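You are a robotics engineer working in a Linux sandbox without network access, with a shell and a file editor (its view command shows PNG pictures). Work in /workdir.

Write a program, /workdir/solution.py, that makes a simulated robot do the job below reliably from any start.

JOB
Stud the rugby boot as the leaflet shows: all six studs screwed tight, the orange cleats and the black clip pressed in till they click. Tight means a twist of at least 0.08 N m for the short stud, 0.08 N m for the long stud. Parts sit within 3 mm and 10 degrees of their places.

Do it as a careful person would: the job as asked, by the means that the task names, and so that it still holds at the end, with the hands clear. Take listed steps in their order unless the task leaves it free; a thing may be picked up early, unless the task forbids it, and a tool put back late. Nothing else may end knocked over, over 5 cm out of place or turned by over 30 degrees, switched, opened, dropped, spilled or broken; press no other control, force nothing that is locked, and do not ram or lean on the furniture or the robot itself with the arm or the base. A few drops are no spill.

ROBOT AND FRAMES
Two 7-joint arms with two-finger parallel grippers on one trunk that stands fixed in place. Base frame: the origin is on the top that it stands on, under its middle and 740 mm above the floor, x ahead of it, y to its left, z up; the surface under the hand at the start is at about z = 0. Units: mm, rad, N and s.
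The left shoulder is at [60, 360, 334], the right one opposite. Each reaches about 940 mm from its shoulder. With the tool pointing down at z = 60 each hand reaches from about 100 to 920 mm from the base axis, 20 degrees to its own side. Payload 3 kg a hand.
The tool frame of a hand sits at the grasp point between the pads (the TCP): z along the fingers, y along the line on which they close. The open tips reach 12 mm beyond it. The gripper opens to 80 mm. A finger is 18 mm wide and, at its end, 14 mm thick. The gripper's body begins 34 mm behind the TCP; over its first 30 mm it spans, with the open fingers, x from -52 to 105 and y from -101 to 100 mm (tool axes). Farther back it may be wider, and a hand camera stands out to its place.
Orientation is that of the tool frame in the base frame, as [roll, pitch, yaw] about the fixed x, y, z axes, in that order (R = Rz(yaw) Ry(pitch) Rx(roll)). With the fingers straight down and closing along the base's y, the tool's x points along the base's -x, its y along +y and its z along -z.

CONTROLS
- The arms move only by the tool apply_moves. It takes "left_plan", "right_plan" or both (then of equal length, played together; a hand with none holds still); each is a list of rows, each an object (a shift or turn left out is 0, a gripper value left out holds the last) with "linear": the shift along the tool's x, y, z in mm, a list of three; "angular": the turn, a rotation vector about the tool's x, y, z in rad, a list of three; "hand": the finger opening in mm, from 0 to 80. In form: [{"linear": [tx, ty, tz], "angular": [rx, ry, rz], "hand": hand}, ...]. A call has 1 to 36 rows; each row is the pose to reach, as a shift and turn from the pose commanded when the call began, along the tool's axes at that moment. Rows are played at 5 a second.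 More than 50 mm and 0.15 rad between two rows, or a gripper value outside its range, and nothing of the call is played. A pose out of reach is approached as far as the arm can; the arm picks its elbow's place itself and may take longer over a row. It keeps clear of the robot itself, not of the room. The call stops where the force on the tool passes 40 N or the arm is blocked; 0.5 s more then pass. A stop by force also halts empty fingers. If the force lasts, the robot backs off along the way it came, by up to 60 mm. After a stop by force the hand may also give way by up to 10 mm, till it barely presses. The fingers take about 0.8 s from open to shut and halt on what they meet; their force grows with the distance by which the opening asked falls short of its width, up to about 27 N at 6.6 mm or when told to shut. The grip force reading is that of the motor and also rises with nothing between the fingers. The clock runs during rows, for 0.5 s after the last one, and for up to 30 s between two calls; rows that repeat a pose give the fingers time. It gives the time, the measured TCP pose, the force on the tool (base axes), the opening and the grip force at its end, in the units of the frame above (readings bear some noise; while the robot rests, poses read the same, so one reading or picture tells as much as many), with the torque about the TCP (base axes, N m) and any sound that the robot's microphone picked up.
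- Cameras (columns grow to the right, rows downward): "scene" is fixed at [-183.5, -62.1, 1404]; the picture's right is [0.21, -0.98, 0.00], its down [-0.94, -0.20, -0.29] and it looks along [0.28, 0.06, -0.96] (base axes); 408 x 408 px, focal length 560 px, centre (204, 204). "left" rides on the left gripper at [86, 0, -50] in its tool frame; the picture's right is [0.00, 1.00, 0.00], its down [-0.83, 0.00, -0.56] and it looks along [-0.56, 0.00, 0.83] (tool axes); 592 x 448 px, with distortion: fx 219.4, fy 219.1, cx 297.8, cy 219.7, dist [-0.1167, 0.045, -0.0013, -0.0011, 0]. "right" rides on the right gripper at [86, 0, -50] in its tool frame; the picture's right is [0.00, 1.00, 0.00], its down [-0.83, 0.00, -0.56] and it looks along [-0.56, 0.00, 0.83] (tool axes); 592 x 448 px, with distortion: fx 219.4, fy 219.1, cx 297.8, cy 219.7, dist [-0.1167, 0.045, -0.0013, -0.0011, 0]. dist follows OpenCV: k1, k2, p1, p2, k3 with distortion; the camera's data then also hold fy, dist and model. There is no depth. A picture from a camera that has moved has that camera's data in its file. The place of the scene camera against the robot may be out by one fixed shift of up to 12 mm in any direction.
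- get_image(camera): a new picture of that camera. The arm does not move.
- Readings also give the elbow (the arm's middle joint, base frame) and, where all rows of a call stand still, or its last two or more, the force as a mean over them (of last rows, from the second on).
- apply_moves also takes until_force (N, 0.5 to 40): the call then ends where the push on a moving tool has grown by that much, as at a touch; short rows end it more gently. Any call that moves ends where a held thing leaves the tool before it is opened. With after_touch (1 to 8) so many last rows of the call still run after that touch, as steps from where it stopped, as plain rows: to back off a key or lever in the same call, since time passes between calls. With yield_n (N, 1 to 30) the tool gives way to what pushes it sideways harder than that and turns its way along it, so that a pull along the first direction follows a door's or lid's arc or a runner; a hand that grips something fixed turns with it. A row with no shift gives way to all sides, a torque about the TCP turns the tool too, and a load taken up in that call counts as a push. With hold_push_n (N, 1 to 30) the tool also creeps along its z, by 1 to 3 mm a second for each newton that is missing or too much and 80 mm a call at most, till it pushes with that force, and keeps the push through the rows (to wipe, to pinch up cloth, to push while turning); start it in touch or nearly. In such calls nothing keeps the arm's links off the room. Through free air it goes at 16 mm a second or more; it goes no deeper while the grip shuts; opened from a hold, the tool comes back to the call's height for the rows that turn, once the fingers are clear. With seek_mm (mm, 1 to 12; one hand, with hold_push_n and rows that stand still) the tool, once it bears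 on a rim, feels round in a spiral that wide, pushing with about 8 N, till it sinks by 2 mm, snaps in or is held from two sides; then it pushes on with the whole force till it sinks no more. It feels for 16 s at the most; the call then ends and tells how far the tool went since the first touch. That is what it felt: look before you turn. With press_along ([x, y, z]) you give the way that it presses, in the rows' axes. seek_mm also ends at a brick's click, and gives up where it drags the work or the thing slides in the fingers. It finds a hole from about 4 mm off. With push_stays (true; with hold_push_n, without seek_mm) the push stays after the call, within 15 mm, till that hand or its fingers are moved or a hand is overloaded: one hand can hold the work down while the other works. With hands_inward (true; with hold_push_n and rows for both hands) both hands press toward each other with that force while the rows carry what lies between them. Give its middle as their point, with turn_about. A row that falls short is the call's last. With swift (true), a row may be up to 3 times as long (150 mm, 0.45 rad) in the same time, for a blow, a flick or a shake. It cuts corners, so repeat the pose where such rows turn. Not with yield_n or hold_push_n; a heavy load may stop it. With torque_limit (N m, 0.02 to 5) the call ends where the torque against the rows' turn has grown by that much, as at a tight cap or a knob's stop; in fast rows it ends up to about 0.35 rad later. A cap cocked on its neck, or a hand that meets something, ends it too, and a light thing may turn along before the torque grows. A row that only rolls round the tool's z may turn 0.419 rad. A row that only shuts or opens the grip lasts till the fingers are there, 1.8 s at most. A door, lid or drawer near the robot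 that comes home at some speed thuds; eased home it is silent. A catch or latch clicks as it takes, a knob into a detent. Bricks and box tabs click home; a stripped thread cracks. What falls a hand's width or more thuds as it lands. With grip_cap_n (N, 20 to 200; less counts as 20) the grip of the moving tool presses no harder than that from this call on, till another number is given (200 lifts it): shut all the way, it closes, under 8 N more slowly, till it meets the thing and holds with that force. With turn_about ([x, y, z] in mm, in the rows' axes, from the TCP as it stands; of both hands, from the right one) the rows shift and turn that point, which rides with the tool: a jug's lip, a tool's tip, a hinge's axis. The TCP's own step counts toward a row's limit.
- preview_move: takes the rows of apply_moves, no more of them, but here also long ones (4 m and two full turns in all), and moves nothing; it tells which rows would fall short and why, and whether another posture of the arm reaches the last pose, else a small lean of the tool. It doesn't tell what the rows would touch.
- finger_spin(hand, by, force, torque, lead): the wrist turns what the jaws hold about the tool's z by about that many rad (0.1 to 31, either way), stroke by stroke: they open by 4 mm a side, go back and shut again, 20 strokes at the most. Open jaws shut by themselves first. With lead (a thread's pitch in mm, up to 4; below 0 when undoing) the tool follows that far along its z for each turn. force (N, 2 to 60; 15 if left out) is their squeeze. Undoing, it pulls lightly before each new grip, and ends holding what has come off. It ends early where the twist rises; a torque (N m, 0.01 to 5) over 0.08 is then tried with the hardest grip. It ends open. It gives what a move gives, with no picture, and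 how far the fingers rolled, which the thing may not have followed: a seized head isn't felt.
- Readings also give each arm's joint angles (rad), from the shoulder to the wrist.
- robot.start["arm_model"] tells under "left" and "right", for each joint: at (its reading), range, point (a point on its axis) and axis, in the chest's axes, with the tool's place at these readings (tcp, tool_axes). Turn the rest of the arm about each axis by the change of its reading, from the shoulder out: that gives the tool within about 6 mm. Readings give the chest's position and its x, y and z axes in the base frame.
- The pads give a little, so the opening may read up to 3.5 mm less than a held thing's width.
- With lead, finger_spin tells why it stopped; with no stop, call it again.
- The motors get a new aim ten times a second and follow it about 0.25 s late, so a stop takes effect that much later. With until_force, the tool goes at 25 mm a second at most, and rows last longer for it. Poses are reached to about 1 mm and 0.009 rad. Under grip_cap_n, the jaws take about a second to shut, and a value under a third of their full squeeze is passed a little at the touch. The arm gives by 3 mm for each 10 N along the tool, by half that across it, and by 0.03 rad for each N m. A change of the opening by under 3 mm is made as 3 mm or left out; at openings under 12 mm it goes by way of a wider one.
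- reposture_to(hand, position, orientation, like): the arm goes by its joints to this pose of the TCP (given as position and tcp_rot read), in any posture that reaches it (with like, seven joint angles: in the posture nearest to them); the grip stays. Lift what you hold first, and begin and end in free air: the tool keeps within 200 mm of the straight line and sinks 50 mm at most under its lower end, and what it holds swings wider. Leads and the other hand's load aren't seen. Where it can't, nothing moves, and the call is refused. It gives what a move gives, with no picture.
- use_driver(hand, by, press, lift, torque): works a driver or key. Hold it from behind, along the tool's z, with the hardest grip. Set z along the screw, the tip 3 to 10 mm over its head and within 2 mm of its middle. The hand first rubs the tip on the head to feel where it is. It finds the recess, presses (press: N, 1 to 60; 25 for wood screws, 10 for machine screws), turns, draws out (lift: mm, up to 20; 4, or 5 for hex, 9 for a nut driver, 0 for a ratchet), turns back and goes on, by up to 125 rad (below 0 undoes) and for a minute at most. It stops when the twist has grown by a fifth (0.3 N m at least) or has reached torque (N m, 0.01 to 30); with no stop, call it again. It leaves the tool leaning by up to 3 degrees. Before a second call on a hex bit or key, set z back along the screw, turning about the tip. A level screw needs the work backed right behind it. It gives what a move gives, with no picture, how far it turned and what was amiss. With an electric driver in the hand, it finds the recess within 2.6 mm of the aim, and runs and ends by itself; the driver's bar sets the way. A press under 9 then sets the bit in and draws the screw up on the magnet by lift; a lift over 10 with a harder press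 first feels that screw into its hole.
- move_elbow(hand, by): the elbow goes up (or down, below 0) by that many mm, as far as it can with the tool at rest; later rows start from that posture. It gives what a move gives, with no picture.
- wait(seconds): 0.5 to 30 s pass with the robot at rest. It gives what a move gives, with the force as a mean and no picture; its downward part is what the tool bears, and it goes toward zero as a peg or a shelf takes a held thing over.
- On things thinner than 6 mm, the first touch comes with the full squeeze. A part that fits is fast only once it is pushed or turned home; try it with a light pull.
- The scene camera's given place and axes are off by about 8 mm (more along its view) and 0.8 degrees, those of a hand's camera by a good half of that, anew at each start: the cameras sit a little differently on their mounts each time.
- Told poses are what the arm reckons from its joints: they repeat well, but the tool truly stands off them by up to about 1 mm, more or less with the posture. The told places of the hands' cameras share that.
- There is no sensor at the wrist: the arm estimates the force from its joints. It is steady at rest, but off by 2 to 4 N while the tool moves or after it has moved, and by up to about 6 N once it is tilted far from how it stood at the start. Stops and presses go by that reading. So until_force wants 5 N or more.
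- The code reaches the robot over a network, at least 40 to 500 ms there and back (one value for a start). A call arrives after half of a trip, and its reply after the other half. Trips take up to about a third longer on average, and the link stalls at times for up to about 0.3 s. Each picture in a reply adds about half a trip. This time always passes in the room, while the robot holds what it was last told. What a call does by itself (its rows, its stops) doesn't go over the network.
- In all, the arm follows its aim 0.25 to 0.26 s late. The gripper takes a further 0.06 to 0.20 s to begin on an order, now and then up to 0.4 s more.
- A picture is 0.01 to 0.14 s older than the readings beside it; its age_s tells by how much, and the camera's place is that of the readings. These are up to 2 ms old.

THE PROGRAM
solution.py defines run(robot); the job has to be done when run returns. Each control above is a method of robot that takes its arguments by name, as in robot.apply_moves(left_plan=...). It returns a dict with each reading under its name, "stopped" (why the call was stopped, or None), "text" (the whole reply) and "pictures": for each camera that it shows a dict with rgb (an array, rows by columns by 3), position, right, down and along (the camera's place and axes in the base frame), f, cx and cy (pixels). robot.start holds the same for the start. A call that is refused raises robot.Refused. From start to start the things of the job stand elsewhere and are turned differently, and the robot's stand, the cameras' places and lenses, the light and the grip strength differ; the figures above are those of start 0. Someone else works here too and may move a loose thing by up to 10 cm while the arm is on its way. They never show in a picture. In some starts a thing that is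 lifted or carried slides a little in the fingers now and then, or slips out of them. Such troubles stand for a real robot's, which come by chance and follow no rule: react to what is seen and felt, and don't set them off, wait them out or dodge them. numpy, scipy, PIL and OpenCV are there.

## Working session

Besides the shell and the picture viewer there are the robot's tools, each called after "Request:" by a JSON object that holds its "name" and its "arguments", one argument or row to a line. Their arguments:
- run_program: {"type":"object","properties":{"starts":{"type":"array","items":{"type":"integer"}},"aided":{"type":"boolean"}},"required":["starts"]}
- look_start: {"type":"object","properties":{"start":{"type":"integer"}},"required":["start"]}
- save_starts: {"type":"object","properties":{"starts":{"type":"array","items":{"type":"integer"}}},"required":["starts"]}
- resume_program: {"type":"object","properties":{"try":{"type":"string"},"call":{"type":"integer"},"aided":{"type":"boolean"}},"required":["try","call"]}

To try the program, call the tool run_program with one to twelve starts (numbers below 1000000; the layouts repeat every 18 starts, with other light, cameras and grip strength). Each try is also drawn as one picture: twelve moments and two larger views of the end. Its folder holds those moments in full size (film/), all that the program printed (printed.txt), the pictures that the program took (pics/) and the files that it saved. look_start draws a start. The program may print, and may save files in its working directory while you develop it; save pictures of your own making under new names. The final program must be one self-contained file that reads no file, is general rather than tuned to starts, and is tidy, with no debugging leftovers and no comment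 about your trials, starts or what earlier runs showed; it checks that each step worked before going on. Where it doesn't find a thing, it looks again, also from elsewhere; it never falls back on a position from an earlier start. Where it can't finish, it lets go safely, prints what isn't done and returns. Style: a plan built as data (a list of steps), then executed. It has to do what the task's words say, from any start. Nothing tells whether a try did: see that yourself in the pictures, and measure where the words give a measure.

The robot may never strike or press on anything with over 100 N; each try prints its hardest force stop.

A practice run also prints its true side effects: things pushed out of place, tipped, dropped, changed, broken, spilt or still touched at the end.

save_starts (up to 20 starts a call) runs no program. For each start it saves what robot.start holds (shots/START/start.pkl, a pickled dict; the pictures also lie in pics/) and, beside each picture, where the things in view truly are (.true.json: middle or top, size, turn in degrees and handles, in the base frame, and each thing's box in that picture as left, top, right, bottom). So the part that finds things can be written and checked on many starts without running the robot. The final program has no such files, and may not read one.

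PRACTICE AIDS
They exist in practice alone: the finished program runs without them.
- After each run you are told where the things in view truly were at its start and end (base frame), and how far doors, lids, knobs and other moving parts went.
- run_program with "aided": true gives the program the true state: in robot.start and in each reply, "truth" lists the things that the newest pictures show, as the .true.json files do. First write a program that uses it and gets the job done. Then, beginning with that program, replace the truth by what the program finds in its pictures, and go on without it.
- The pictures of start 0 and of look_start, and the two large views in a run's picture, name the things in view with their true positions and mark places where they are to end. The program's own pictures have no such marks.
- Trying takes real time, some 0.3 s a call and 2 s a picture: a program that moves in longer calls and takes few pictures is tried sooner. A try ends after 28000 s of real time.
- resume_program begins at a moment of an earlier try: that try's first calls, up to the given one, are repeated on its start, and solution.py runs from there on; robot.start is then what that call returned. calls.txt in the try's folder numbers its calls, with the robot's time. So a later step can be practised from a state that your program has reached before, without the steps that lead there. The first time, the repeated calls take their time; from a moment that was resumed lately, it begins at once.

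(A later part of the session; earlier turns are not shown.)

```bash
cd /workdir/dev; cat src/80_handle.py src/85_fit.py
```

```text
# ---------------------------------------------------------------- getting a part into the hand

HANDOVER_AT = vec(330, 0, 300)
PAD_GIVE = 1.5


def check_held(arm, width, slack=2.5):
    """Raise unless the fingers stand as far apart as the part between them is wide."""
    if abs(arm.gap() + PAD_GIVE - width) > slack or arm.gap() < 1.5:
        raise Trouble(f"the {arm.side} fingers stand {arm.gap():.1f} mm apart on a part {width:.0f} mm wide")


def pick(rig, arm, part, grip, final):
    """From just before a grip: look again, then take the part and lift it. False if it lies elsewhere."""
    seen = confirm(rig, arm, part)
    if not seen:
        return False
    spin = turn(2, (seen.yaw - part.yaw) * final)
    p, R = seen.middle() + spin @ (grip.p - part.middle()), spin @ grip.R
    try:
        arm.line(p + grip.back * 20, R)
        arm.settle(p + grip.back * 3, R, within=0.6, until_force=12)
        arm.line(p, step=1.5)
        if final and part.rest == "lying":
            arm.line(p - R[:, 0] * (PINCH_STANDOFF + 2.5), step=2)
        arm.grip(0)
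        check_held(arm, grip.width, 2.5 if final else 0.45 * grip.width)
    except Trouble:
        part.seen_by, part.failures = None, part.failures + 1
        arm.grip(grip.opening)
        arm.line(p + grip.back * HOVER, R)
        raise
    rig.scene.parts.remove(part)
    arm.laden, width = True, arm.gap() + PAD_GIVE
    arm.line(arm.p + grip.back * HOVER, step=12)
    check_held(arm, width, 4.0)
    return True


def relocate(rig, part, takers, room):
    """Carry a part to an open spot; False if no hand has that much room to grip it."""
    scene, things = rig.scene, rig.scene.things(part)
    grips = ranked(loose_grips(part), things, rig.favouring_the_busy_arm(), room)
    arm, grip = rig.go(grips, hover=True, opening=True, ignore=part)
    if not arm:
        return False
    spots = list(islice(ranked(set_downs(scene, part, grip, takers), things, {arm.side: 0.0}, 4), 200))
    if not spots:
        part.failures += 1
        raise Trouble(f"there is no open spot for the {part.kind}")
    if pick(rig, arm, part, grip, final=False):
        width = arm.gap() + PAD_GIVE
        _, down = rig.go(spots, hover=True)
        if down is None:
            raise Trouble(f"no open spot is in reach for the {part.kind}")
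        check_held(arm, width, 4.0)
        set_down(arm, down)
        moved = down.R @ grip.R.T
        scene.parts.append(Part(part.kind, SHAPES[part.kind].ready, (down.p + moved @ (part.middle() - grip.p))[:2],
                                part.yaw + heading(moved[:, 0]), staged=True))
    return True


def set_down(arm, down):
    arm.line(down.p + down.back * 12)
    arm.line(down.p, step=2, until_force=7)
    arm.grip(arm.gap() + 13)
    arm.laden = False
    arm.line(down.hover(), step=15)


def let_go(rig):
    """Lay whatever the hands still hold on open spots of the table."""
    holding = [arm for arm in rig.arms.values() if arm.opening == 0 and arm.gap() > 1.5]
    for arm in rig.arms.values():
        arm.laden = arm in holding
    for arm in holding:
        spots = rig.scene.open_spots(None)
        k, yaw = combinations(np.arange(len(spots)), np.radians(np.arange(0, 360, 45)))
        downs = Poses.of(np.c_[spots[k], 0 * k + TIP + TIP_CLEARANCE], tool(yaw), arm.gap() + 13, norm(spots[k] - arm.p[:2]) / 100)
        _, down = rig.go(ranked(downs, rig.scene.things(), {arm.side: 0.0}, 14), hover=True)
        if down is None:
            raise Trouble(f"no open spot is in reach of the {arm.side} hand")
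        set_down(arm, down)
        rig.scene.parts = []


def hand_over(rig, giver, kind):
    """Pass a part that is pinched at its foot to the other hand, which takes it along its axis."""
    taker, shape, s = rig.other(giver), SHAPES[kind], MIRROR[giver.side]
    R = frame(vec(0, s, -1), vec(0, -s, -1))
    axes = frame(R[:, 0], R[:, 2]) @ turn(2, s * np.pi / 2)
    taker.grip(shape.grip_width + 10)
    giver.travel(HANDOVER_AT, R)
    giver.settle(HANDOVER_AT, R)
    check_held(giver, shape.foot_width)
    at, pinching = pinch(kind)
    p = giver.measured()[0] - R @ pinching.T @ at - axes[:, 2] * SEAT_TO_TCP
    taker.travel(p - axes[:, 2] * 50, axes)
    try:
        taker.line(p - axes[:, 2] * 20)
        taker.settle(p, until_force=12)
        taker.grip(0)
        check_held(taker, shape.grip_width)
    except Trouble:
        taker.grip(shape.grip_width + 16)
        taker.line(p - axes[:, 2] * 60, step=20)
        raise
    giver.grip(shape.foot_width + 14)
    giver.laden, taker.laden = False, True
    taker.line(p - axes[:, 2] * 60, step=20)
    giver.retire()
    check_held(taker, shape.grip_width)
    return taker


def fitters(rig, place):
    """The arms that can work at a place, each with a cost that grows as it nears its own base."""
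    distances = {side: norm((rig.scene.mouth(place) - SHOULDER[side])[:2]) for side in SIDES}
    return {side: max(400 - r, 0) / 25 for side, r in distances.items() if r > 325}


def free_up(rig, part, takers):
    """Bring a part to where it can be taken for fitting, making room for that if need be."""
    scene = rig.scene
    foot, axes = scene.leaflet
    if relocate(rig, part, takers, 4.0):
        return
    if not scene.leaflet_slid and (foot[:2] - part.xy) @ axes[:2, 0] < 150:
        make_room(rig)
    elif not relocate(rig, part, takers, 0.1):
        part.failures += 1
        raise Trouble(f"no hand has room to grip the {part.kind} at {np.round(part.xy)}")


def fetch(rig, place):
    """Get a part for a place into a hand, ready to be fitted; gives that arm."""
    scene, shape = rig.scene, SHAPES[place.kind]
    takers = {side if shape.ready == "upright" else opposite(side): cost for side, cost in fitters(rig, place).items()}
    for _ in range(20):
        part = choose(rig, place.kind)
        grips = final_grips(part.kind, *(v[None] for v in part.pose()))
        options = list(ranked(grips, scene.things(part), takers, 6)) if part.rest == shape.ready else []
        if part.seen_by is None:
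            inspect(rig, part, {options[0][0]: 0.0} if options and part.staged else rig.favouring_the_busy_arm())
            continue
        arm, grip = rig.go(options, hover=True, opening=True, ignore=part)
        if not arm:
            free_up(rig, part, takers)
        elif pick(rig, arm, part, grip, final=True):
            return arm if shape.ready == "upright" else hand_over(rig, arm, part.kind)
    raise Trouble(f"no {place.kind} could be taken")


# ---------------------------------------------------------------- fitting a part

FOOT_TO_TCP = SEAT_TO_TCP + 5
SEARCH = np.array([(0, 0), (1.7, 0), (-1.7, 0), (0.8, 1.4), (-0.8, -1.4), (0.8, -1.4), (-0.8, 1.4),
                   (3.4, 0), (-3.4, 0), (5, 0), (-5, 0), (0, 0)]) @ np.eye(2, 3)
START_TURN = 1.2
THREAD_PITCH, THREAD_TURN = 0.8, 26.0
TIGHTENING_TORQUE = 0.12
PRESS_FORCE = 32.0


def fitting_axes(scene, arm):
    return tool(MIRROR[arm.side] * np.pi / 2 + scene.boot[5] / 100)


def look_at_place(rig, arm, place):
    """Measure the boot anew from above a place; tells whether the place's own mouth is open."""
    scene = rig.scene
    places = [other for other in PLACES if other is place or other not in scene.fitted]
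    for height, aside in ((70, 45), (90, 75), (120, 60)):
        R = fitting_axes(scene, arm)
        arm.travel(scene.mouth(place) + height * UP - aside * R[:, 0], R)
        pose, sightings = sight_boot(rig.look(arm), scene.boot, places)
        is_open = any(seen is place for _, seen, _ in sightings)
        if is_open or len(sightings) > 2:
            scene.boot = pose
        if is_open or place in scene.fitted:
            break
    return is_open


def bear_down(arm, heights):
    """Lower the hand from height to height till its part bears on the boot; tells whether it does."""
    free = arm.push()
    for z in heights:
        arm.line(np.r_[arm.p[:2], z], step=2, rest=2)
        if arm.push() - free + 3 * (arm.measured()[0][2] - z) > 5:
            return True
    return False


def sole_rise(before, after, mouth):
    """By how much the sole round a mouth lies higher in one view than in another; infinite if it is quite unlike."""
    points = grid(mouth, np.eye(3), 24, 24, 0.5)
    shown = np.all([view.shows(points) & ~hidden(view.p, points, box(mouth + 20 * UP, (11, 11, 22))[None])
                    for view in (before, after)], 0)

    def pattern(view, rise):
        tone = tones(view.sample(points + rise * UP))
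        return np.tanh(10 * (blurred(tone, 0.5, 0.5) - blurred(tone, 3, 0.5)))[shown].ravel()

    match, rise = max((np.corrcoef(pattern(before, 0), pattern(after, rise))[0, 1], rise) for rise in np.arange(-3, 12, 0.5))
    return rise if match > 0.45 else np.inf


def catch_thread(rig, arm, place):
    """Set a stud on its socket and turn it a little; tells whether the boot then follows a light pull.

    A boot that has crept on its jig is drawn back by the stud that has caught.
    """
    scene = rig.scene
    start, R, mouth, before = arm.p, arm.R, scene.mouth(place), [rig.look(arm)]
    if bear_down(arm, mouth[2] + FOOT_TO_TCP - np.arange(1.8, 8, 1.3)):
        arm.line(arm.p, R @ turn(2, START_TURN))
        before.append(rig.look(arm))
        bearing = np.r_[arm.p[:2], arm.measured()[0][2]]
        for lift in (7, 13):
            arm.line(bearing + lift * UP, step=3)
            pulled = rig.look(arm)
            if min(sole_rise(view, pulled, mouth) for view in before) > 3.2:
                crept = (mouth - replace(scene, boot=scene.jig).mouth(place)) * vec(1, 1, 0)
                back = crept * np.clip((norm(crept) - 2) / (norm(crept) + 1e-6), 0, 1) * (norm(crept) > 4)
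                arm.line(bearing - back + 4 * UP, step=3)
                arm.line(bearing - back, step=2)
                scene.boot = scene.boot - np.r_[back / 2, 0, 0, 0]
                return True
    arm.line(start + 4 * UP, R, step=4)
    return False


def snap_in(rig, arm, place):
    """Lower a cleat or the clip, and press it home if its tongue has entered; tells whether it snapped in."""
    start, free, mouth = arm.p, arm.push(), rig.scene.mouth(place)
    bear_down(arm, mouth[2] + FOOT_TO_TCP - np.arange(1.8, 9, 1.3))
    if arm.measured()[0][2] - mouth[2] < FOOT_TO_TCP - 1.5:
        while not snapped(rig.last) and arm.push() - free < PRESS_FORCE and arm.p[2] > mouth[2] and not rig.last["stopped"]:
            arm.line(arm.p - 1.3 * UP, rest=1)
    if snapped(rig.last):
        return True
    arm.line(start + 2 * UP, step=4)
    return False


def snapped(reply):
    return "snap" in reply["text"] or "click" in reply["text"]


def insert(rig, place, engage):
    """Fetch a part and engage it in its place, trying round the aim that worked last; gives the arm."""
    scene, arm = rig.scene, fetch(rig, place)
    habit = arm.side, SHAPES[place.kind].ready
    for k, offset in enumerate(rig.aims.get(habit, 0 * UP) + SEARCH):
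        if k % 3 == 0 and not look_at_place(rig, arm, place):
            raise Trouble(f"the place for the {place.kind} does not show")
        R = fitting_axes(scene, arm)
        arm.settle(scene.mouth(place) + (FOOT_TO_TCP + 4) * UP + R @ offset, R, within=0.4)
        check_held(arm, SHAPES[place.kind].grip_width)
        if engage(rig, arm, place):
            rig.aims[habit] = offset
            scene.fitted.append(place)
            return arm
    arm.line(arm.p + 50 * UP)
    raise Trouble(f"the {place.kind} does not enter its place")


def leave(rig, arm, place):
    """Open the fingers, lift the hand off a fitted part, and see that the part has stayed."""
    arm.line(arm.measured()[0])
    arm.grip(SHAPES[place.kind].grip_width + 11)
    arm.laden = False
    arm.line(arm.p + 50 * UP, step=15)
    if look_at_place(rig, arm, place):
        rig.scene.fitted.remove(place)
        raise Trouble(f"the {place.kind} has not stayed in its place")


def press_in(rig, place):
    if place not in rig.scene.fitted:
        leave(rig, insert(rig, place, snap_in), place)


def tighten(arm):
    """Turn the stud between the fingers till its twist rises to the tightening torque; tells whether it did."""
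    for _ in range(5):
        reply = arm.call("finger_spin", hand=arm.side, by=20, force=20, torque=TIGHTENING_TORQUE, lead=THREAD_PITCH)
        arm.opening = arm.gap()
        if "rose to the torque" in reply["text"]:
            return True
    return False


def screw_in(rig, place):
    if place in rig.scene.fitted:
        sides = fitters(rig, place)
        arm = rig.use(min(sides, key=sides.get))
        arm.grip(SHAPES[place.kind].grip_width + 14)
        look_at_place(rig, arm, place)
        arm.settle(rig.scene.mouth(place) + 50 * UP, fitting_axes(rig.scene, arm))
        arm.settle(rig.scene.mouth(place) + (SEAT_TO_TCP + 2.5) * UP, until_force=10)
    else:
        arm = insert(rig, place, catch_thread)
    tight = tighten(arm)
    leave(rig, arm, place)
    if not tight:
        raise Trouble(f"the {place.kind} did not come tight")
```

```bash
cd /workdir/dev; cat src/90_job.py src/75_look.py src/70_rig.py
```

```text
# ---------------------------------------------------------------- the job

TRIES = 6


@dataclass(frozen=True)
class Step:
    name: str
    action: object
    arguments: tuple = ()


def clear_hands(rig):
    let_go(rig)
    for arm in rig.arms.values():
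        arm.retire()


def make_plan():
    """The steps, in the leaflet's order."""
    plan = [Step("find the boot", find_boot), Step("map the table", survey)]
    for k, place in enumerate(PLACES):
        number = sum(other.kind == place.kind for other in PLACES[:k + 1])
        verb, action = ("screw in", screw_in) if "stud" in place.kind else ("press in", press_in)
        plan.append(Step(f"{verb} {place.kind} {number}", action, (place,)))
    return [*plan, Step("take the hands clear", clear_hands)]


def carry_out(rig, step):
    """Do a step, starting it again with empty hands after any trouble; tells whether it worked."""
    for attempt in range(TRIES):
        try:
            if attempt:
                let_go(rig)
            step.action(rig, *step.arguments)
            return True
        except Trouble as trouble:
            print(f"{step.name}: {trouble}")
    return False


def run(robot):
    rig, plan = Rig(robot), make_plan()
    while plan and carry_out(rig, plan[0]):
        plan.pop(0)
    if plan:
        carry_out(rig, plan[-1])
        print("Not done:", "; ".join(step.name for step in plan[:-1] or plan))
    else:
        print("The boot is studded.")


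# ---------------------------------------------------------------- looking round

SWEEP = ((400, 130, 0.2), (190, 125, 0.45), (310, 340, 0.45))
SWEEP_Z = 370.0
SWEEP_SHIFTS = ((0, 0), (60, -50), (20, 70))
ROUND_THE_BOOT = (((-30, 0, 260), 0.0, 0.3), ((0, -30, 250), 1.57, 0.2), ((30, 0, 260), 3.1, 0.2), ((60, 0, 280), 0.0, 0.45))
LEAFLET_PUSH = 40.0
LEAST_MATCH = {"long stud": 1.1, "short stud": 0.85, "cleat": 1.5, "clip": 3.5}


def look_from(rig, arm, eye, yaw, pitch):
    """The view from a camera position, as a list that is empty if the arm can't get there."""
    R = tool(yaw, pitch)
    p = eye - R @ CAMERA_AT
    arm.grip(80)
    return [rig.look(arm)] if arm.reach(p, R) or arm.retire() and arm.reach(p, R) else []


def sweep(rig):
    """Views of the whole table from both hands, each time from other places."""
    dx, dy = SWEEP_SHIFTS[rig.sweeps % len(SWEEP_SHIFTS)]
    rig.sweeps += 1
    views = []
    for side in sorted(SIDES, key=rig.favouring_the_busy_arm().get):
        arm = rig.use(side)
        for x, y, pitch in SWEEP:
            views += look_from(rig, arm, vec(x + dx, -MIRROR[side] * (y + dy), SWEEP_Z), 0.0, pitch)
    return views


def find_boot(rig):
    """Find the boot, and learn on it how each hand's camera sits on its mount."""
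    scene = rig.scene
    views = sweep(rig)
    pose, score = match_sole(views, vec(320, 0, SOLE_Z, 0, 0, 0), PLACES, 260, np.radians(np.arange(-30, 31, 2)), 1.5)
    if score < 0.03:
        raise Trouble("the boot's sockets do not show in the pictures")
    scene.boot = scene.jig = pose
    for side in sorted(SIDES, key=rig.favouring_the_busy_arm().get):
        arm, s = rig.use(side), MIRROR[side]
        close = [view for eye, yaw, pitch in ROUND_THE_BOOT
                 for view in look_from(rig, arm, pose[:3] * vec(1, 1, 0) + eye * vec(1, s, 1), s * yaw, pitch)]
        sightings = [sighting for view in close for sighting in sight_boot(view, scene.boot, PLACES)[1]]
        scene.boot, arm.camera_fix, agreeing = fit_boot(sightings, scene.boot, np.zeros(6))
        if len(agreeing) < 18:
            arm.camera_fix = np.zeros(6)
            raise Trouble(f"the {side} camera shows only {len(agreeing)} clear sockets and slots in {len(close)} views")
        views += close
    scene.jig = scene.boot
    for view in views:
        view.correct(rig.arms[view.side].camera_fix)
    rig.views = views


def survey(rig, least=0.33):
    """Map the table afresh: the leaflet, the other things on it and the loose parts."""
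    scene = rig.scene
    views, rig.views = rig.views or sweep(rig), []
    leaflet, agreeing = locate_leaflet(views, scene.jig)
    if agreeing > 1.0:
        scene.leaflet = leaflet
    elif scene.leaflet is None:
        raise Trouble("the leaflet does not show in the pictures")
    table = TableMap(views, scene)
    scene.bins, scene.flats = table.bins(), table.flats(scene)
    scene.parts = table.parts(scene, least)


def choose(rig, kind):
    """The loose part of a kind to go on with; the table is searched again if none is known."""
    for least in (0.33, 0.2, 0.12, None):
        parts = [part for part in rig.scene.parts if part.kind == kind]
        if parts:
            return min(parts, key=lambda part: (part.failures, not part.staged, part.seen_by is None))
        if least:
            survey(rig, least)
    raise Trouble(f"no loose {kind} shows on the table")


def inspect(rig, part, handicaps):
    """Measure a part from close by, from several sides if its pose is in doubt; forget it if it isn't there."""
    scene, views, least = rig.scene, [], LEAST_MATCH[part.kind]
    while len(views) < 3:
        near = rig.arms[min(handicaps, key=handicaps.get)].R
        poses = view_poses(part.middle(), scene.tall_things(), near, views)
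        arm, _ = rig.go(ranked(poses, scene.things(), handicaps, 10), opening=True)
        if not arm:
            break
        handicaps = {arm.side: 0.0}
        views.append(rig.look(arm))
        seen, score, lead = match_part(views, scene, part, 20, SHAPES[part.kind].rests, np.radians(np.arange(0, 360, 15)))
        plain = seen.rest == "lying" and part.kind != "clip" and score > 1.2 * least and lead > 0.15 * score
        if plain or score < 0.5 * least:
            break
    if not views:
        part.failures += 1
        raise Trouble(f"no hand gets a view of the {part.kind} at {np.round(part.xy)}")
    scene.parts.remove(part)
    if score > least:
        others = [other for other in scene.parts if norm(other.xy - seen.xy) > 9]
        scene.parts = [replace(seen, seen_by=views[0].side, floor=scene.floor(seen.xy)), *others]


def confirm(rig, arm, part):
    """The part as the hand sees it from just before the grip, or None if it no longer lies as it did."""
    view = rig.look(arm)
    corners = part.corners()
    if (view.shows(corners) & ~hidden(view.p, corners, rig.scene.tall_things())).mean() < 0.7:
        return part
    seen, score, _ = match_part([view], rig.scene, part, 8, [part.rest], [part.yaw])
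    if score > 0.55 * LEAST_MATCH[part.kind] and norm(seen.xy - part.xy) < 5 and abs(wrap(seen.yaw - part.yaw)) < 0.13:
        return seen
    part.seen_by = None
    return None


def make_room(rig):
    """Slide the leaflet's stand a little way back from the parts at its foot."""
    scene = rig.scene
    foot, axes = scene.leaflet
    R, way = tool(heading(axes[:, 0]), -0.6), axes[:, 0]
    touch = foot + way * 55 + UP * 130
    options = Poses.of((touch - way * 20)[None], R[None], 80)
    arm, _ = rig.go([(side, options[0]) for side in sorted(SIDES, key=rig.favouring_the_busy_arm().get)], opening=True)
    if not arm:
        raise Trouble("no hand reaches the leaflet")
    scene.leaflet_slid = True
    arm.line(touch + way * LEAFLET_PUSH, step=3, until_force=14)
    arm.line(touch - way * 20)
    survey(rig)


# ---------------------------------------------------------------- the robot and what it knows

EITHER = {"left": 0.0, "right": 0.0}


class Rig:
    def __init__(self, robot):
        self.robot, self.last = robot, robot.start
        self.scene, self.views, self.sweeps = Scene(), [], 0
        self.aims = {}
        self.arms = {side: Arm(self, side) for side in SIDES}

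    def call(self, name, **arguments):
        try:
            self.last = getattr(self.robot, name)(**arguments)
        except self.robot.Refused as refusal:
            raise Trouble(f"{name} was refused: {refusal}") from refusal
        return self.last

    def other(self, arm):
        return self.arms[opposite(arm.side)]

    def use(self, side):
        """An arm, with the other one out of its way."""
        self.arms[opposite(side)].retire()
        return self.arms[side]

    def obstacles(self, arm, ignore=None):
        return np.array([TABLE, *self.scene.things(ignore), *self.other(arm).boxes()])

    def look(self, arm):
        arm.line(arm.p)
        return View(self.robot.get_image(camera=arm.side)["pictures"][arm.side], arm)

    def favouring_the_busy_arm(self):
        return {side: 1.0 * arm.resting() for side, arm in self.arms.items()}

    def go(self, options, hover=False, opening=False, ignore=None):
        """Bring a hand to the first of the (side, pose) options that it can reach, or to a short way before it."""
        failed = []
        for side, pose in islice(options, 400):
            if any(side == s and norm(pose.p - q.p) < 40 and norm(log_rot(q.R.T @ pose.R)) < 0.12 for s, q in failed):
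                continue
            arm = self.use(side)
            if opening:
                arm.grip(pose.opening)
            aim = (pose.hover(), pose.R, pose.p, ignore) if hover else (pose.p, pose.R)
            if arm.reach(*aim) or len(failed) % 3 == 0 and arm.retire() and arm.reach(*aim):
                return arm, pose
            failed.append((side, pose))
            if len(failed) > 10:
                break
        return None, None


def opposite(side):
    return SIDES[side == "left"]
```

```bash
cd /workdir/dev; cat src/50_parts.py src/60_scene.py src/65_plan.py
```

```text
# ---------------------------------------------------------------- the parts

def rings(*levels, n=16):
    """Corners of a convex piece from (z, half length along x, radius) levels."""
    angle = (np.arange(n) + 0.5) * 2 * np.pi / n
    x, y = np.cos(angle) / np.cos(np.pi / n), np.sin(angle) / np.cos(np.pi / n)
    return np.vstack([np.stack([r * x + h * np.sign(x), r * y, z + 0 * x], 1) for z, h, r in levels])


@dataclass(frozen=True)
class Shape:
    """A kind of part. Its origin is the middle of its seat; z runs from its foot to its head.

    rests gives the ways in which it can lie, each as its tilt (degrees) and the height of its origin.
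    """
    foot: np.ndarray
    body: tuple
    rests: dict
    foot_width: float
    grip_width: float

    @property
    def corners(self):
        return np.vstack([self.foot, *self.body])

    @property
    def ready(self):
        """The rest from which the part can be taken for fitting."""
        return next(iter(self.rests))


def stud_shape(*head):
    body = rings((0, 0, 8.7), (1.5, 0, 8.7)), rings((1.5, 0, 8), (6, 0, 8), (10, 0, 8), n=6), rings((10, 0, 6.8), *head)
    rests = {"lying": (90, 8.0), "leaning": (41, 5.6), "upright": (0, 5.0)}
    return Shape(rings((-5, 0, 2.5), (0, 0, 2.5)), body, rests, 5, 16)


SHAPES = {
    "long stud": stud_shape((20, 0, 4.9), (21.7, 0, 3)),
    "short stud": stud_shape((15, 0, 5.2), (17, 0, 3)),
    "cleat": Shape(rings((-5, 4.5, 2.4), (0, 4.5, 2.4)), (rings((0, 6, 6), (8, 6, 5.5), (15, 4.5, 4.5)),),
                   {"lying": (95, 6.1), "upright": (0, 5.0), "inverted": (180, 15.0)}, 14, 12),
    "clip": Shape(rings((-5, 13.3, 2.4), (0, 13.3, 2.4)), (rings((0, 16.5, 10.5), (8, 16.5, 10.5), (10, 16.5, 9)),),
                  {"upright": (0, 5.0), "leaning": (31, 5.5), "lying": (90, 10.5)}, 5, 21)}


@dataclass(eq=False)
class Part:
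    """A loose part: how it rests, where its middle is, and the way that its foot points (rad)."""
    kind: str
    rest: str
    xy: np.ndarray
    yaw: float
    floor: float = 0.0
    seen_by: str = None
    staged: bool = False
    failures: int = 0

    def pose(self):
        return resting_pose(self.kind, self.rest, self.xy, self.yaw, self.floor)

    def corners(self):
        p, R = self.pose()
        return p + SHAPES[self.kind].corners @ R.T

    def middle(self):
        return np.r_[self.xy, self.floor + 7]

    def box(self):
        R = turn(2, self.yaw)
        local = self.corners() @ R
        return box(R @ (local.max(0) + local.min(0)) / 2, np.ptp(local, axis=0) / 2, R)


def resting_pose(kind, rest, xy, yaw, floor=0.0):
    """Poses of a part at rest with its middle over xy (..., 2)."""
    tilt, height = SHAPES[kind].rests[rest]
    tilted = turn(2, -np.pi / 2) @ turn(0, np.radians(tilt))
    corners = SHAPES[kind].corners @ tilted.T
    offset = np.r_[-(corners.max(0) + corners.min(0))[:2] / 2, floor + height]
    return np.asarray(xy) @ np.eye(2, 3) + apply(turn(2, yaw), offset), turn(2, yaw) @ tilted


# ---------------------------------------------------------------- what is known of the table

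TABLE = span((-200, 1000), (-1000, 1000), (-50, 0))
JIG = np.array([span((-47, 44), (-128, 128), (0, 12)), span((-28, 28), (14, 114), (12, 36)),
                span((-40, 40), (-100, -72), (12, 86))])
BOOT = np.array([span((-43, 45), (-100, 0), (-43, 4)), span((-32, 30), (-124, -100), (-40, 3)),
                 span((-34, 34), (0, 110), (-28, 2)), span((-25, 25), (110, 123), (-60, -3)),
                 span((-31, 31), (-50, 110), (-43, -28)), span((-27, 27), (-40, 110), (-62, -43)),
                 span((-23, 23), (-10, 112), (-92, -62))])
LEAFLET_LEAN = np.radians(29)
LEAFLET = box(turn(1, LEAFLET_LEAN) @ vec(40, 0, 149), (40, 290, 150), turn(1, LEAFLET_LEAN))


@dataclass
class Scene:
    boot: np.ndarray = None
    jig: np.ndarray = None
    leaflet: tuple = None
    leaflet_slid: bool = False
    bins: list = field(default_factory=list)
    parts: list = field(default_factory=list)
    fitted: list = field(default_factory=list)
    flats: list = field(default_factory=list)

    def free_places(self):
        return [place for place in PLACES if place not in self.fitted]

    def mouth(self, place):
        origin, R = boot_axes(self.boot)
        return origin + R @ place.at

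    def jig_boxes(self):
        return placed(JIG, self.jig[:3] * vec(1, 1, 0), turn(2, self.jig[5] / 100))

    def floor(self, xy):
        """The height of what a part lies on at this point."""
        under = [b for b in (self.jig_boxes()[0], *self.flats) if (np.abs((xy - b[3, :2]) @ b[:2, :2]) < b[4, :2] - 1).all()]
        return max(map(top, under), default=0.0)

    def tall_things(self):
        """Boxes round all that a hand's body could meet, but for the table."""
        things = [TRUNK, np.reshape(self.bins, (-1, 5, 3))]
        if self.leaflet is not None:
            things.append(placed(LEAFLET[None], *self.leaflet))
        if self.boot is not None:
            heads = [box(place.at + UP * 11, (10, 13, 11)) for place in self.fitted]
            things.append(placed(np.array([*BOOT, *heads]), *boot_axes(self.boot)))
            things.append(self.jig_boxes())
        return np.vstack(things)

    def solids(self):
        return np.array([*self.tall_things(), *self.flats])

    def things(self, but=None):
        return np.array([*self.solids(), *(part.box() for part in self.parts if part is not but)])

    def open_spots(self, but):
        """Points of the bare table round the boot."""
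        x, y = combinations(np.arange(150, self.jig[0] + 120, 25), self.jig[1] + np.arange(-350, 351, 25))
        gaps = box_gaps(box(np.c_[x, y, 0 * x + 10], (20, 20, 10)), self.things(but))
        return np.c_[x, y][gaps > 12]


# ---------------------------------------------------------------- choosing grips, spots and views

HOVER = 40.0
TIP_CLEARANCE = 2.8
SEAT_TO_TCP = 13.5
SEAT_TO_PINCH, PINCH_STANDOFF = 9.0, 3.3
VIEW_DISTANCES = (130, 155, 190, 235)
PITCHES = np.r_[-0.66:-0.3:0.04, -0.28:0.9:0.07]


@dataclass
class Poses:
    """Tool poses, each with its opening, its cost and the way by which the hand comes and leaves."""
    p: np.ndarray
    R: np.ndarray
    opening: np.ndarray
    cost: np.ndarray
    back: np.ndarray
    width: np.ndarray

    @classmethod
    def of(cls, p, R, opening, cost=0.0, width=0.0):
        n = np.zeros(len(p))
        return cls(p, R, opening + n, cost + n, np.zeros_like(p), width + n)

    def __getitem__(self, index):
        return Poses(*(v[index] for v in vars(self).values()))

    def __len__(self):
        return len(self.cost)

    def hover(self):
        return self.p + self.back * HOVER


def tip_depth(R):
    """How far the lowest corner of the fingers lies under the TCP."""
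    return -TIP * R[..., 2, 2] + 9 * np.abs(R[..., 2, 0])


def righting(part, closing, pitch):
    """For grips with these closing axes: the pitch to add so that the part comes nearest to its
    ready rest, and the angle that is then left."""
    shape = SHAPES[part.kind]
    tilt = np.radians(shape.rests[shape.ready][0])
    ups = np.array([[0, s * np.sin(tilt), np.cos(tilt)] for s in (1, -1)]) @ part.pose()[1].T
    added = np.clip(pitch + np.arctan2(np.cross(ups, UP) @ closing.T, ups[:, 2:]), -0.43, 0.75) - pitch
    left = np.arccos(np.clip(apply(exp_rot(added[..., None] * closing), ups[:, None])[..., 2], -1, 1))
    return np.take_along_axis(added, left.argmin(0)[None], 0)[0], left.min(0)


def loose_grips(part):
    """Grips from all sides that are good enough to carry a part to an open spot."""
    askew, pitch, shift, style = combinations(np.radians(np.arange(0, 360, 7.5)), PITCHES, (0, -4, 4), range(4))
    spare, aside, awkward = vec((13, 0, 0), (7, 0, 1), (44, 18, 3), (44, -18, 3))[style].T
    R = tool(part.yaw + askew, pitch)
    corners = part.corners()
    across = R[:, :, 1] @ corners.T
    weights = [np.exp(2 * (side - side.max(1, keepdims=True))) for side in (across, -across)]
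    near, far = (weight @ corners / weight.sum(1, keepdims=True) for weight in weights)
    p = (near + far) / 2 - 6 * R[:, :, 2] + shift[:, None] * unit(R[:, :, 0] * vec(1, 1, 0))
    p += aside[:, None] * R[:, :, 1]
    p[:, 2] = np.maximum(p[:, 2], part.floor + TIP_CLEARANCE + tip_depth(R))
    local = (corners - p[:, None]) @ R
    inside = np.minimum(TIP - local[..., 2], 9 - np.abs(local[..., 0]))
    cover = np.min([np.where(weight > 0.2, inside, -9).max(1) for weight in weights], 0)
    width = np.ptp(across, axis=1)
    slant = norm(np.cross(unit(near - far), R[:, :, 1]))
    cost = (4 * slant + 2 * np.abs(pitch) + 0.2 * np.abs(shift) + awkward + 0.3 * np.maximum(4 - cover, 0) ** 2
            + np.abs(np.cos(askew) if part.kind == "clip" else np.sin(askew)) + 15 * righting(part, R[:, :, 1], pitch)[1])
    return Poses.of(p, R, width + spare, cost, width)[(cover > -1) & (width + spare <= 80)]


def pinch(kind):
    """The tool's pose, in the frame of a lying part, when it pinches the foot with the fingers against the seat."""
    return vec(0, TIP + TIP_CLEARANCE - SHAPES[kind].rests["lying"][1], -SEAT_TO_PINCH), frame(vec(0, -1, 0), -UP)


def final_grips(kind, p, R):
    """The grips from which a part gets fitted or handed over, at its ready poses p (n, 3), R (n, 3, 3)."""
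    shape = SHAPES[kind]
    if shape.ready == "upright":
        return Poses.of(np.vstack([p + R[..., 2] * SEAT_TO_TCP] * 2), np.vstack([R @ tool(0), R @ tool(np.pi)]),
                        shape.grip_width + 10, width=shape.grip_width)
    at, axes = pinch(kind)
    return Poses.of(p + R @ (at - PINCH_STANDOFF * UP), R @ axes, max(shape.foot_width + 5, 13), width=shape.foot_width)


def room_for(p, R, opening, things):
    """The room round the hand at each pose; room beside the fingers counts double."""
    if not len(p):
        return np.zeros(0)
    body = box_gaps(placed(HAND_BODY, p, R), np.array([*things, TABLE]), 25).min(-1)
    return np.minimum(body, 2 * box_gaps(placed(finger_boxes(opening), p, R), things, 13).min(-1))


def with_room(poses, things, least):
    """The poses that have room, also on a short way out, with the cost of a tight fit added."""
    room = room_for(poses.p, poses.R, poses.opening, things)
    poses, room = poses[room > least], room[room > least]
    best = np.zeros(len(poses))
    for slope in (0.0, -0.35, 0.35, -0.7, 0.7, -1.1, 1.1):
        k = np.flatnonzero(best < 0.9 * room)
        p, R, opening = poses.p[k], poses.R[k], poses.opening[k]
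        back = UP * np.cos(slope) + unit(R[:, :, 0] * vec(1, 1, 0)) * np.sin(slope)
        way = np.min([room[k], *(room_for(p + back * d, R, opening, things) for d in (8, 20, HOVER))], 0)
        poses.back[k[way > best[k]]] = back[way > best[k]]
        best[k] = np.maximum(best[k], way)
    poses.cost = poses.cost + 40 / (best + 1)
    return poses[best > least]


def reach_cost(side, p, R, things):
    """How awkward each tool pose is for an arm; infinite where it can't take the pose."""
    if not len(p):
        return np.zeros(0)
    q, _ = track(side, REST_JOINTS, *swing(side, REST_JOINTS[6], *rest_pose(side), p, R, fractions(6)))
    q, room = track(side, q[:, -1], p[:, None], R[:, None])
    links = box_gaps(link_boxes(side, q[:, 0]), foreign(side, things)).min(-1)
    return np.where((room > 0) & (links > 0), 8 * np.maximum(0.3 - room, 0) + 0.5 * np.abs(q[:, 0, 2]), np.inf)


def ranked(poses, things, handicaps, least):
    """(side, pose) pairs with room and in reach, best first; handicaps gives a cost for each usable arm."""
    poses, pool = poses[np.argsort(poses.cost)], []
    for k in range(0, len(poses), 400):
        batch = with_room(poses[k:k + 400], things, least)
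        for side, handicap in handicaps.items():
            cost = handicap + batch.cost + np.maximum(*(reach_cost(side, p, batch.R, things)
                                                        for p in (batch.p, batch.hover())))
            pool += [(cost[i], side, batch[i]) for i in np.flatnonzero(np.isfinite(cost))]
        pool.sort(key=lambda option: option[0])
        while pool and (k + 400 >= len(poses) or pool[0][0] < poses.cost[k + 400] + 4):
            yield pool.pop(0)[1:]


def set_downs(scene, part, grip, takers):
    """Tool poses that put a gripped part on an open spot where one of the takers can get its final hold."""
    shape, things = SHAPES[part.kind], scene.things(part)
    added = righting(part, grip.R[None, :, 1], np.arcsin(grip.R[2:, 0]))[0][0]
    tip = exp_rot(added * grip.R[:, 1])
    corners, axes = (part.corners() - grip.p) @ tip.T, tip @ part.pose()[1]
    facing = heading(-axes[:, 2]) if shape.ready == "lying" else heading(axes[:, 0]) + np.pi / 2
    spots = scene.open_spots(part)
    k, yaw = combinations(np.arange(len(spots)), np.radians(np.arange(0, 360, 20)))
    holds = final_grips(part.kind, *resting_pose(part.kind, shape.ready, spots[k], yaw))[:len(k)]
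    room = room_for(holds.p, holds.R, holds.opening, things)
    k, yaw, holds, room = (v[room > 14] for v in (k, yaw, holds, room))
    cost = np.min([handicap + np.max([reach_cost(side, holds.p + lift * UP, turn(2, askew) @ holds.R, things)
                                      for lift, askew in ((0, 0.2), (HOVER, -0.2))], 0)
                   for side, handicap in takers.items()], 0)
    spin = turn(2, yaw - facing)
    p = np.c_[spots[k], 0 * k] - spin @ ((corners.max(0) + corners.min(0)) / 2)
    p[:, 2] = max(0.6 - corners[:, 2].min(), TIP_CLEARANCE + tip_depth(tip @ grip.R))
    carried = norm(spots[k] - part.xy)
    cost += (25 - room) / 4 + carried / 150 + 0.3 * np.abs(wrap(yaw - facing)) + 3 * part.staged * (carried < 60)
    poses = Poses.of(p, spin @ tip @ grip.R, grip.width + 12, cost)
    return poses[np.isfinite(cost)]


def view_poses(target, things, near, earlier):
    """Tool poses from which the hand's camera sees a point: from above, or from another side than earlier views."""
    slants = [0 * UP, *(slant * way for slant in ((0.4, 0.8) if earlier else (0.3, 0.6)) for way in stadium(0, 1, 8)[0])]
    yaw, pitch, reach, k = combinations(np.radians(np.arange(0, 360, 22.5)), (0.0, 0.25), VIEW_DISTANCES, range(len(slants)))
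    way, R = unit(UP + np.array(slants)[k]), tool(yaw, pitch)
    eye = target + reach[:, None] * way
    sight = apply(inv(R @ CAMERA_AXES), -way)
    framed = (np.abs(sight[:, 0]) < 0.7 * sight[:, 2]) & (np.abs(sight[:, 1] / sight[:, 2] + 0.35) < 0.43)
    rim = target + 16 * stadium(0, 1, 6)[0]
    blocked = hidden(eye[:, None], rim + 0 * eye[:, None], things).mean(1)
    cost = reach / 70 + 12 * blocked + 0.25 * norm(log_rot(near.T @ R))
    if earlier:
        cost += 8 * (1.3 - np.min([norm(way - unit(view.p - target)) for view in earlier], 0))
    else:
        cost += 3.5 * norm(way - UP)
    return Poses.of(eye - R @ CAMERA_AT, R, 80, cost)[framed & (blocked < 0.7)]
```

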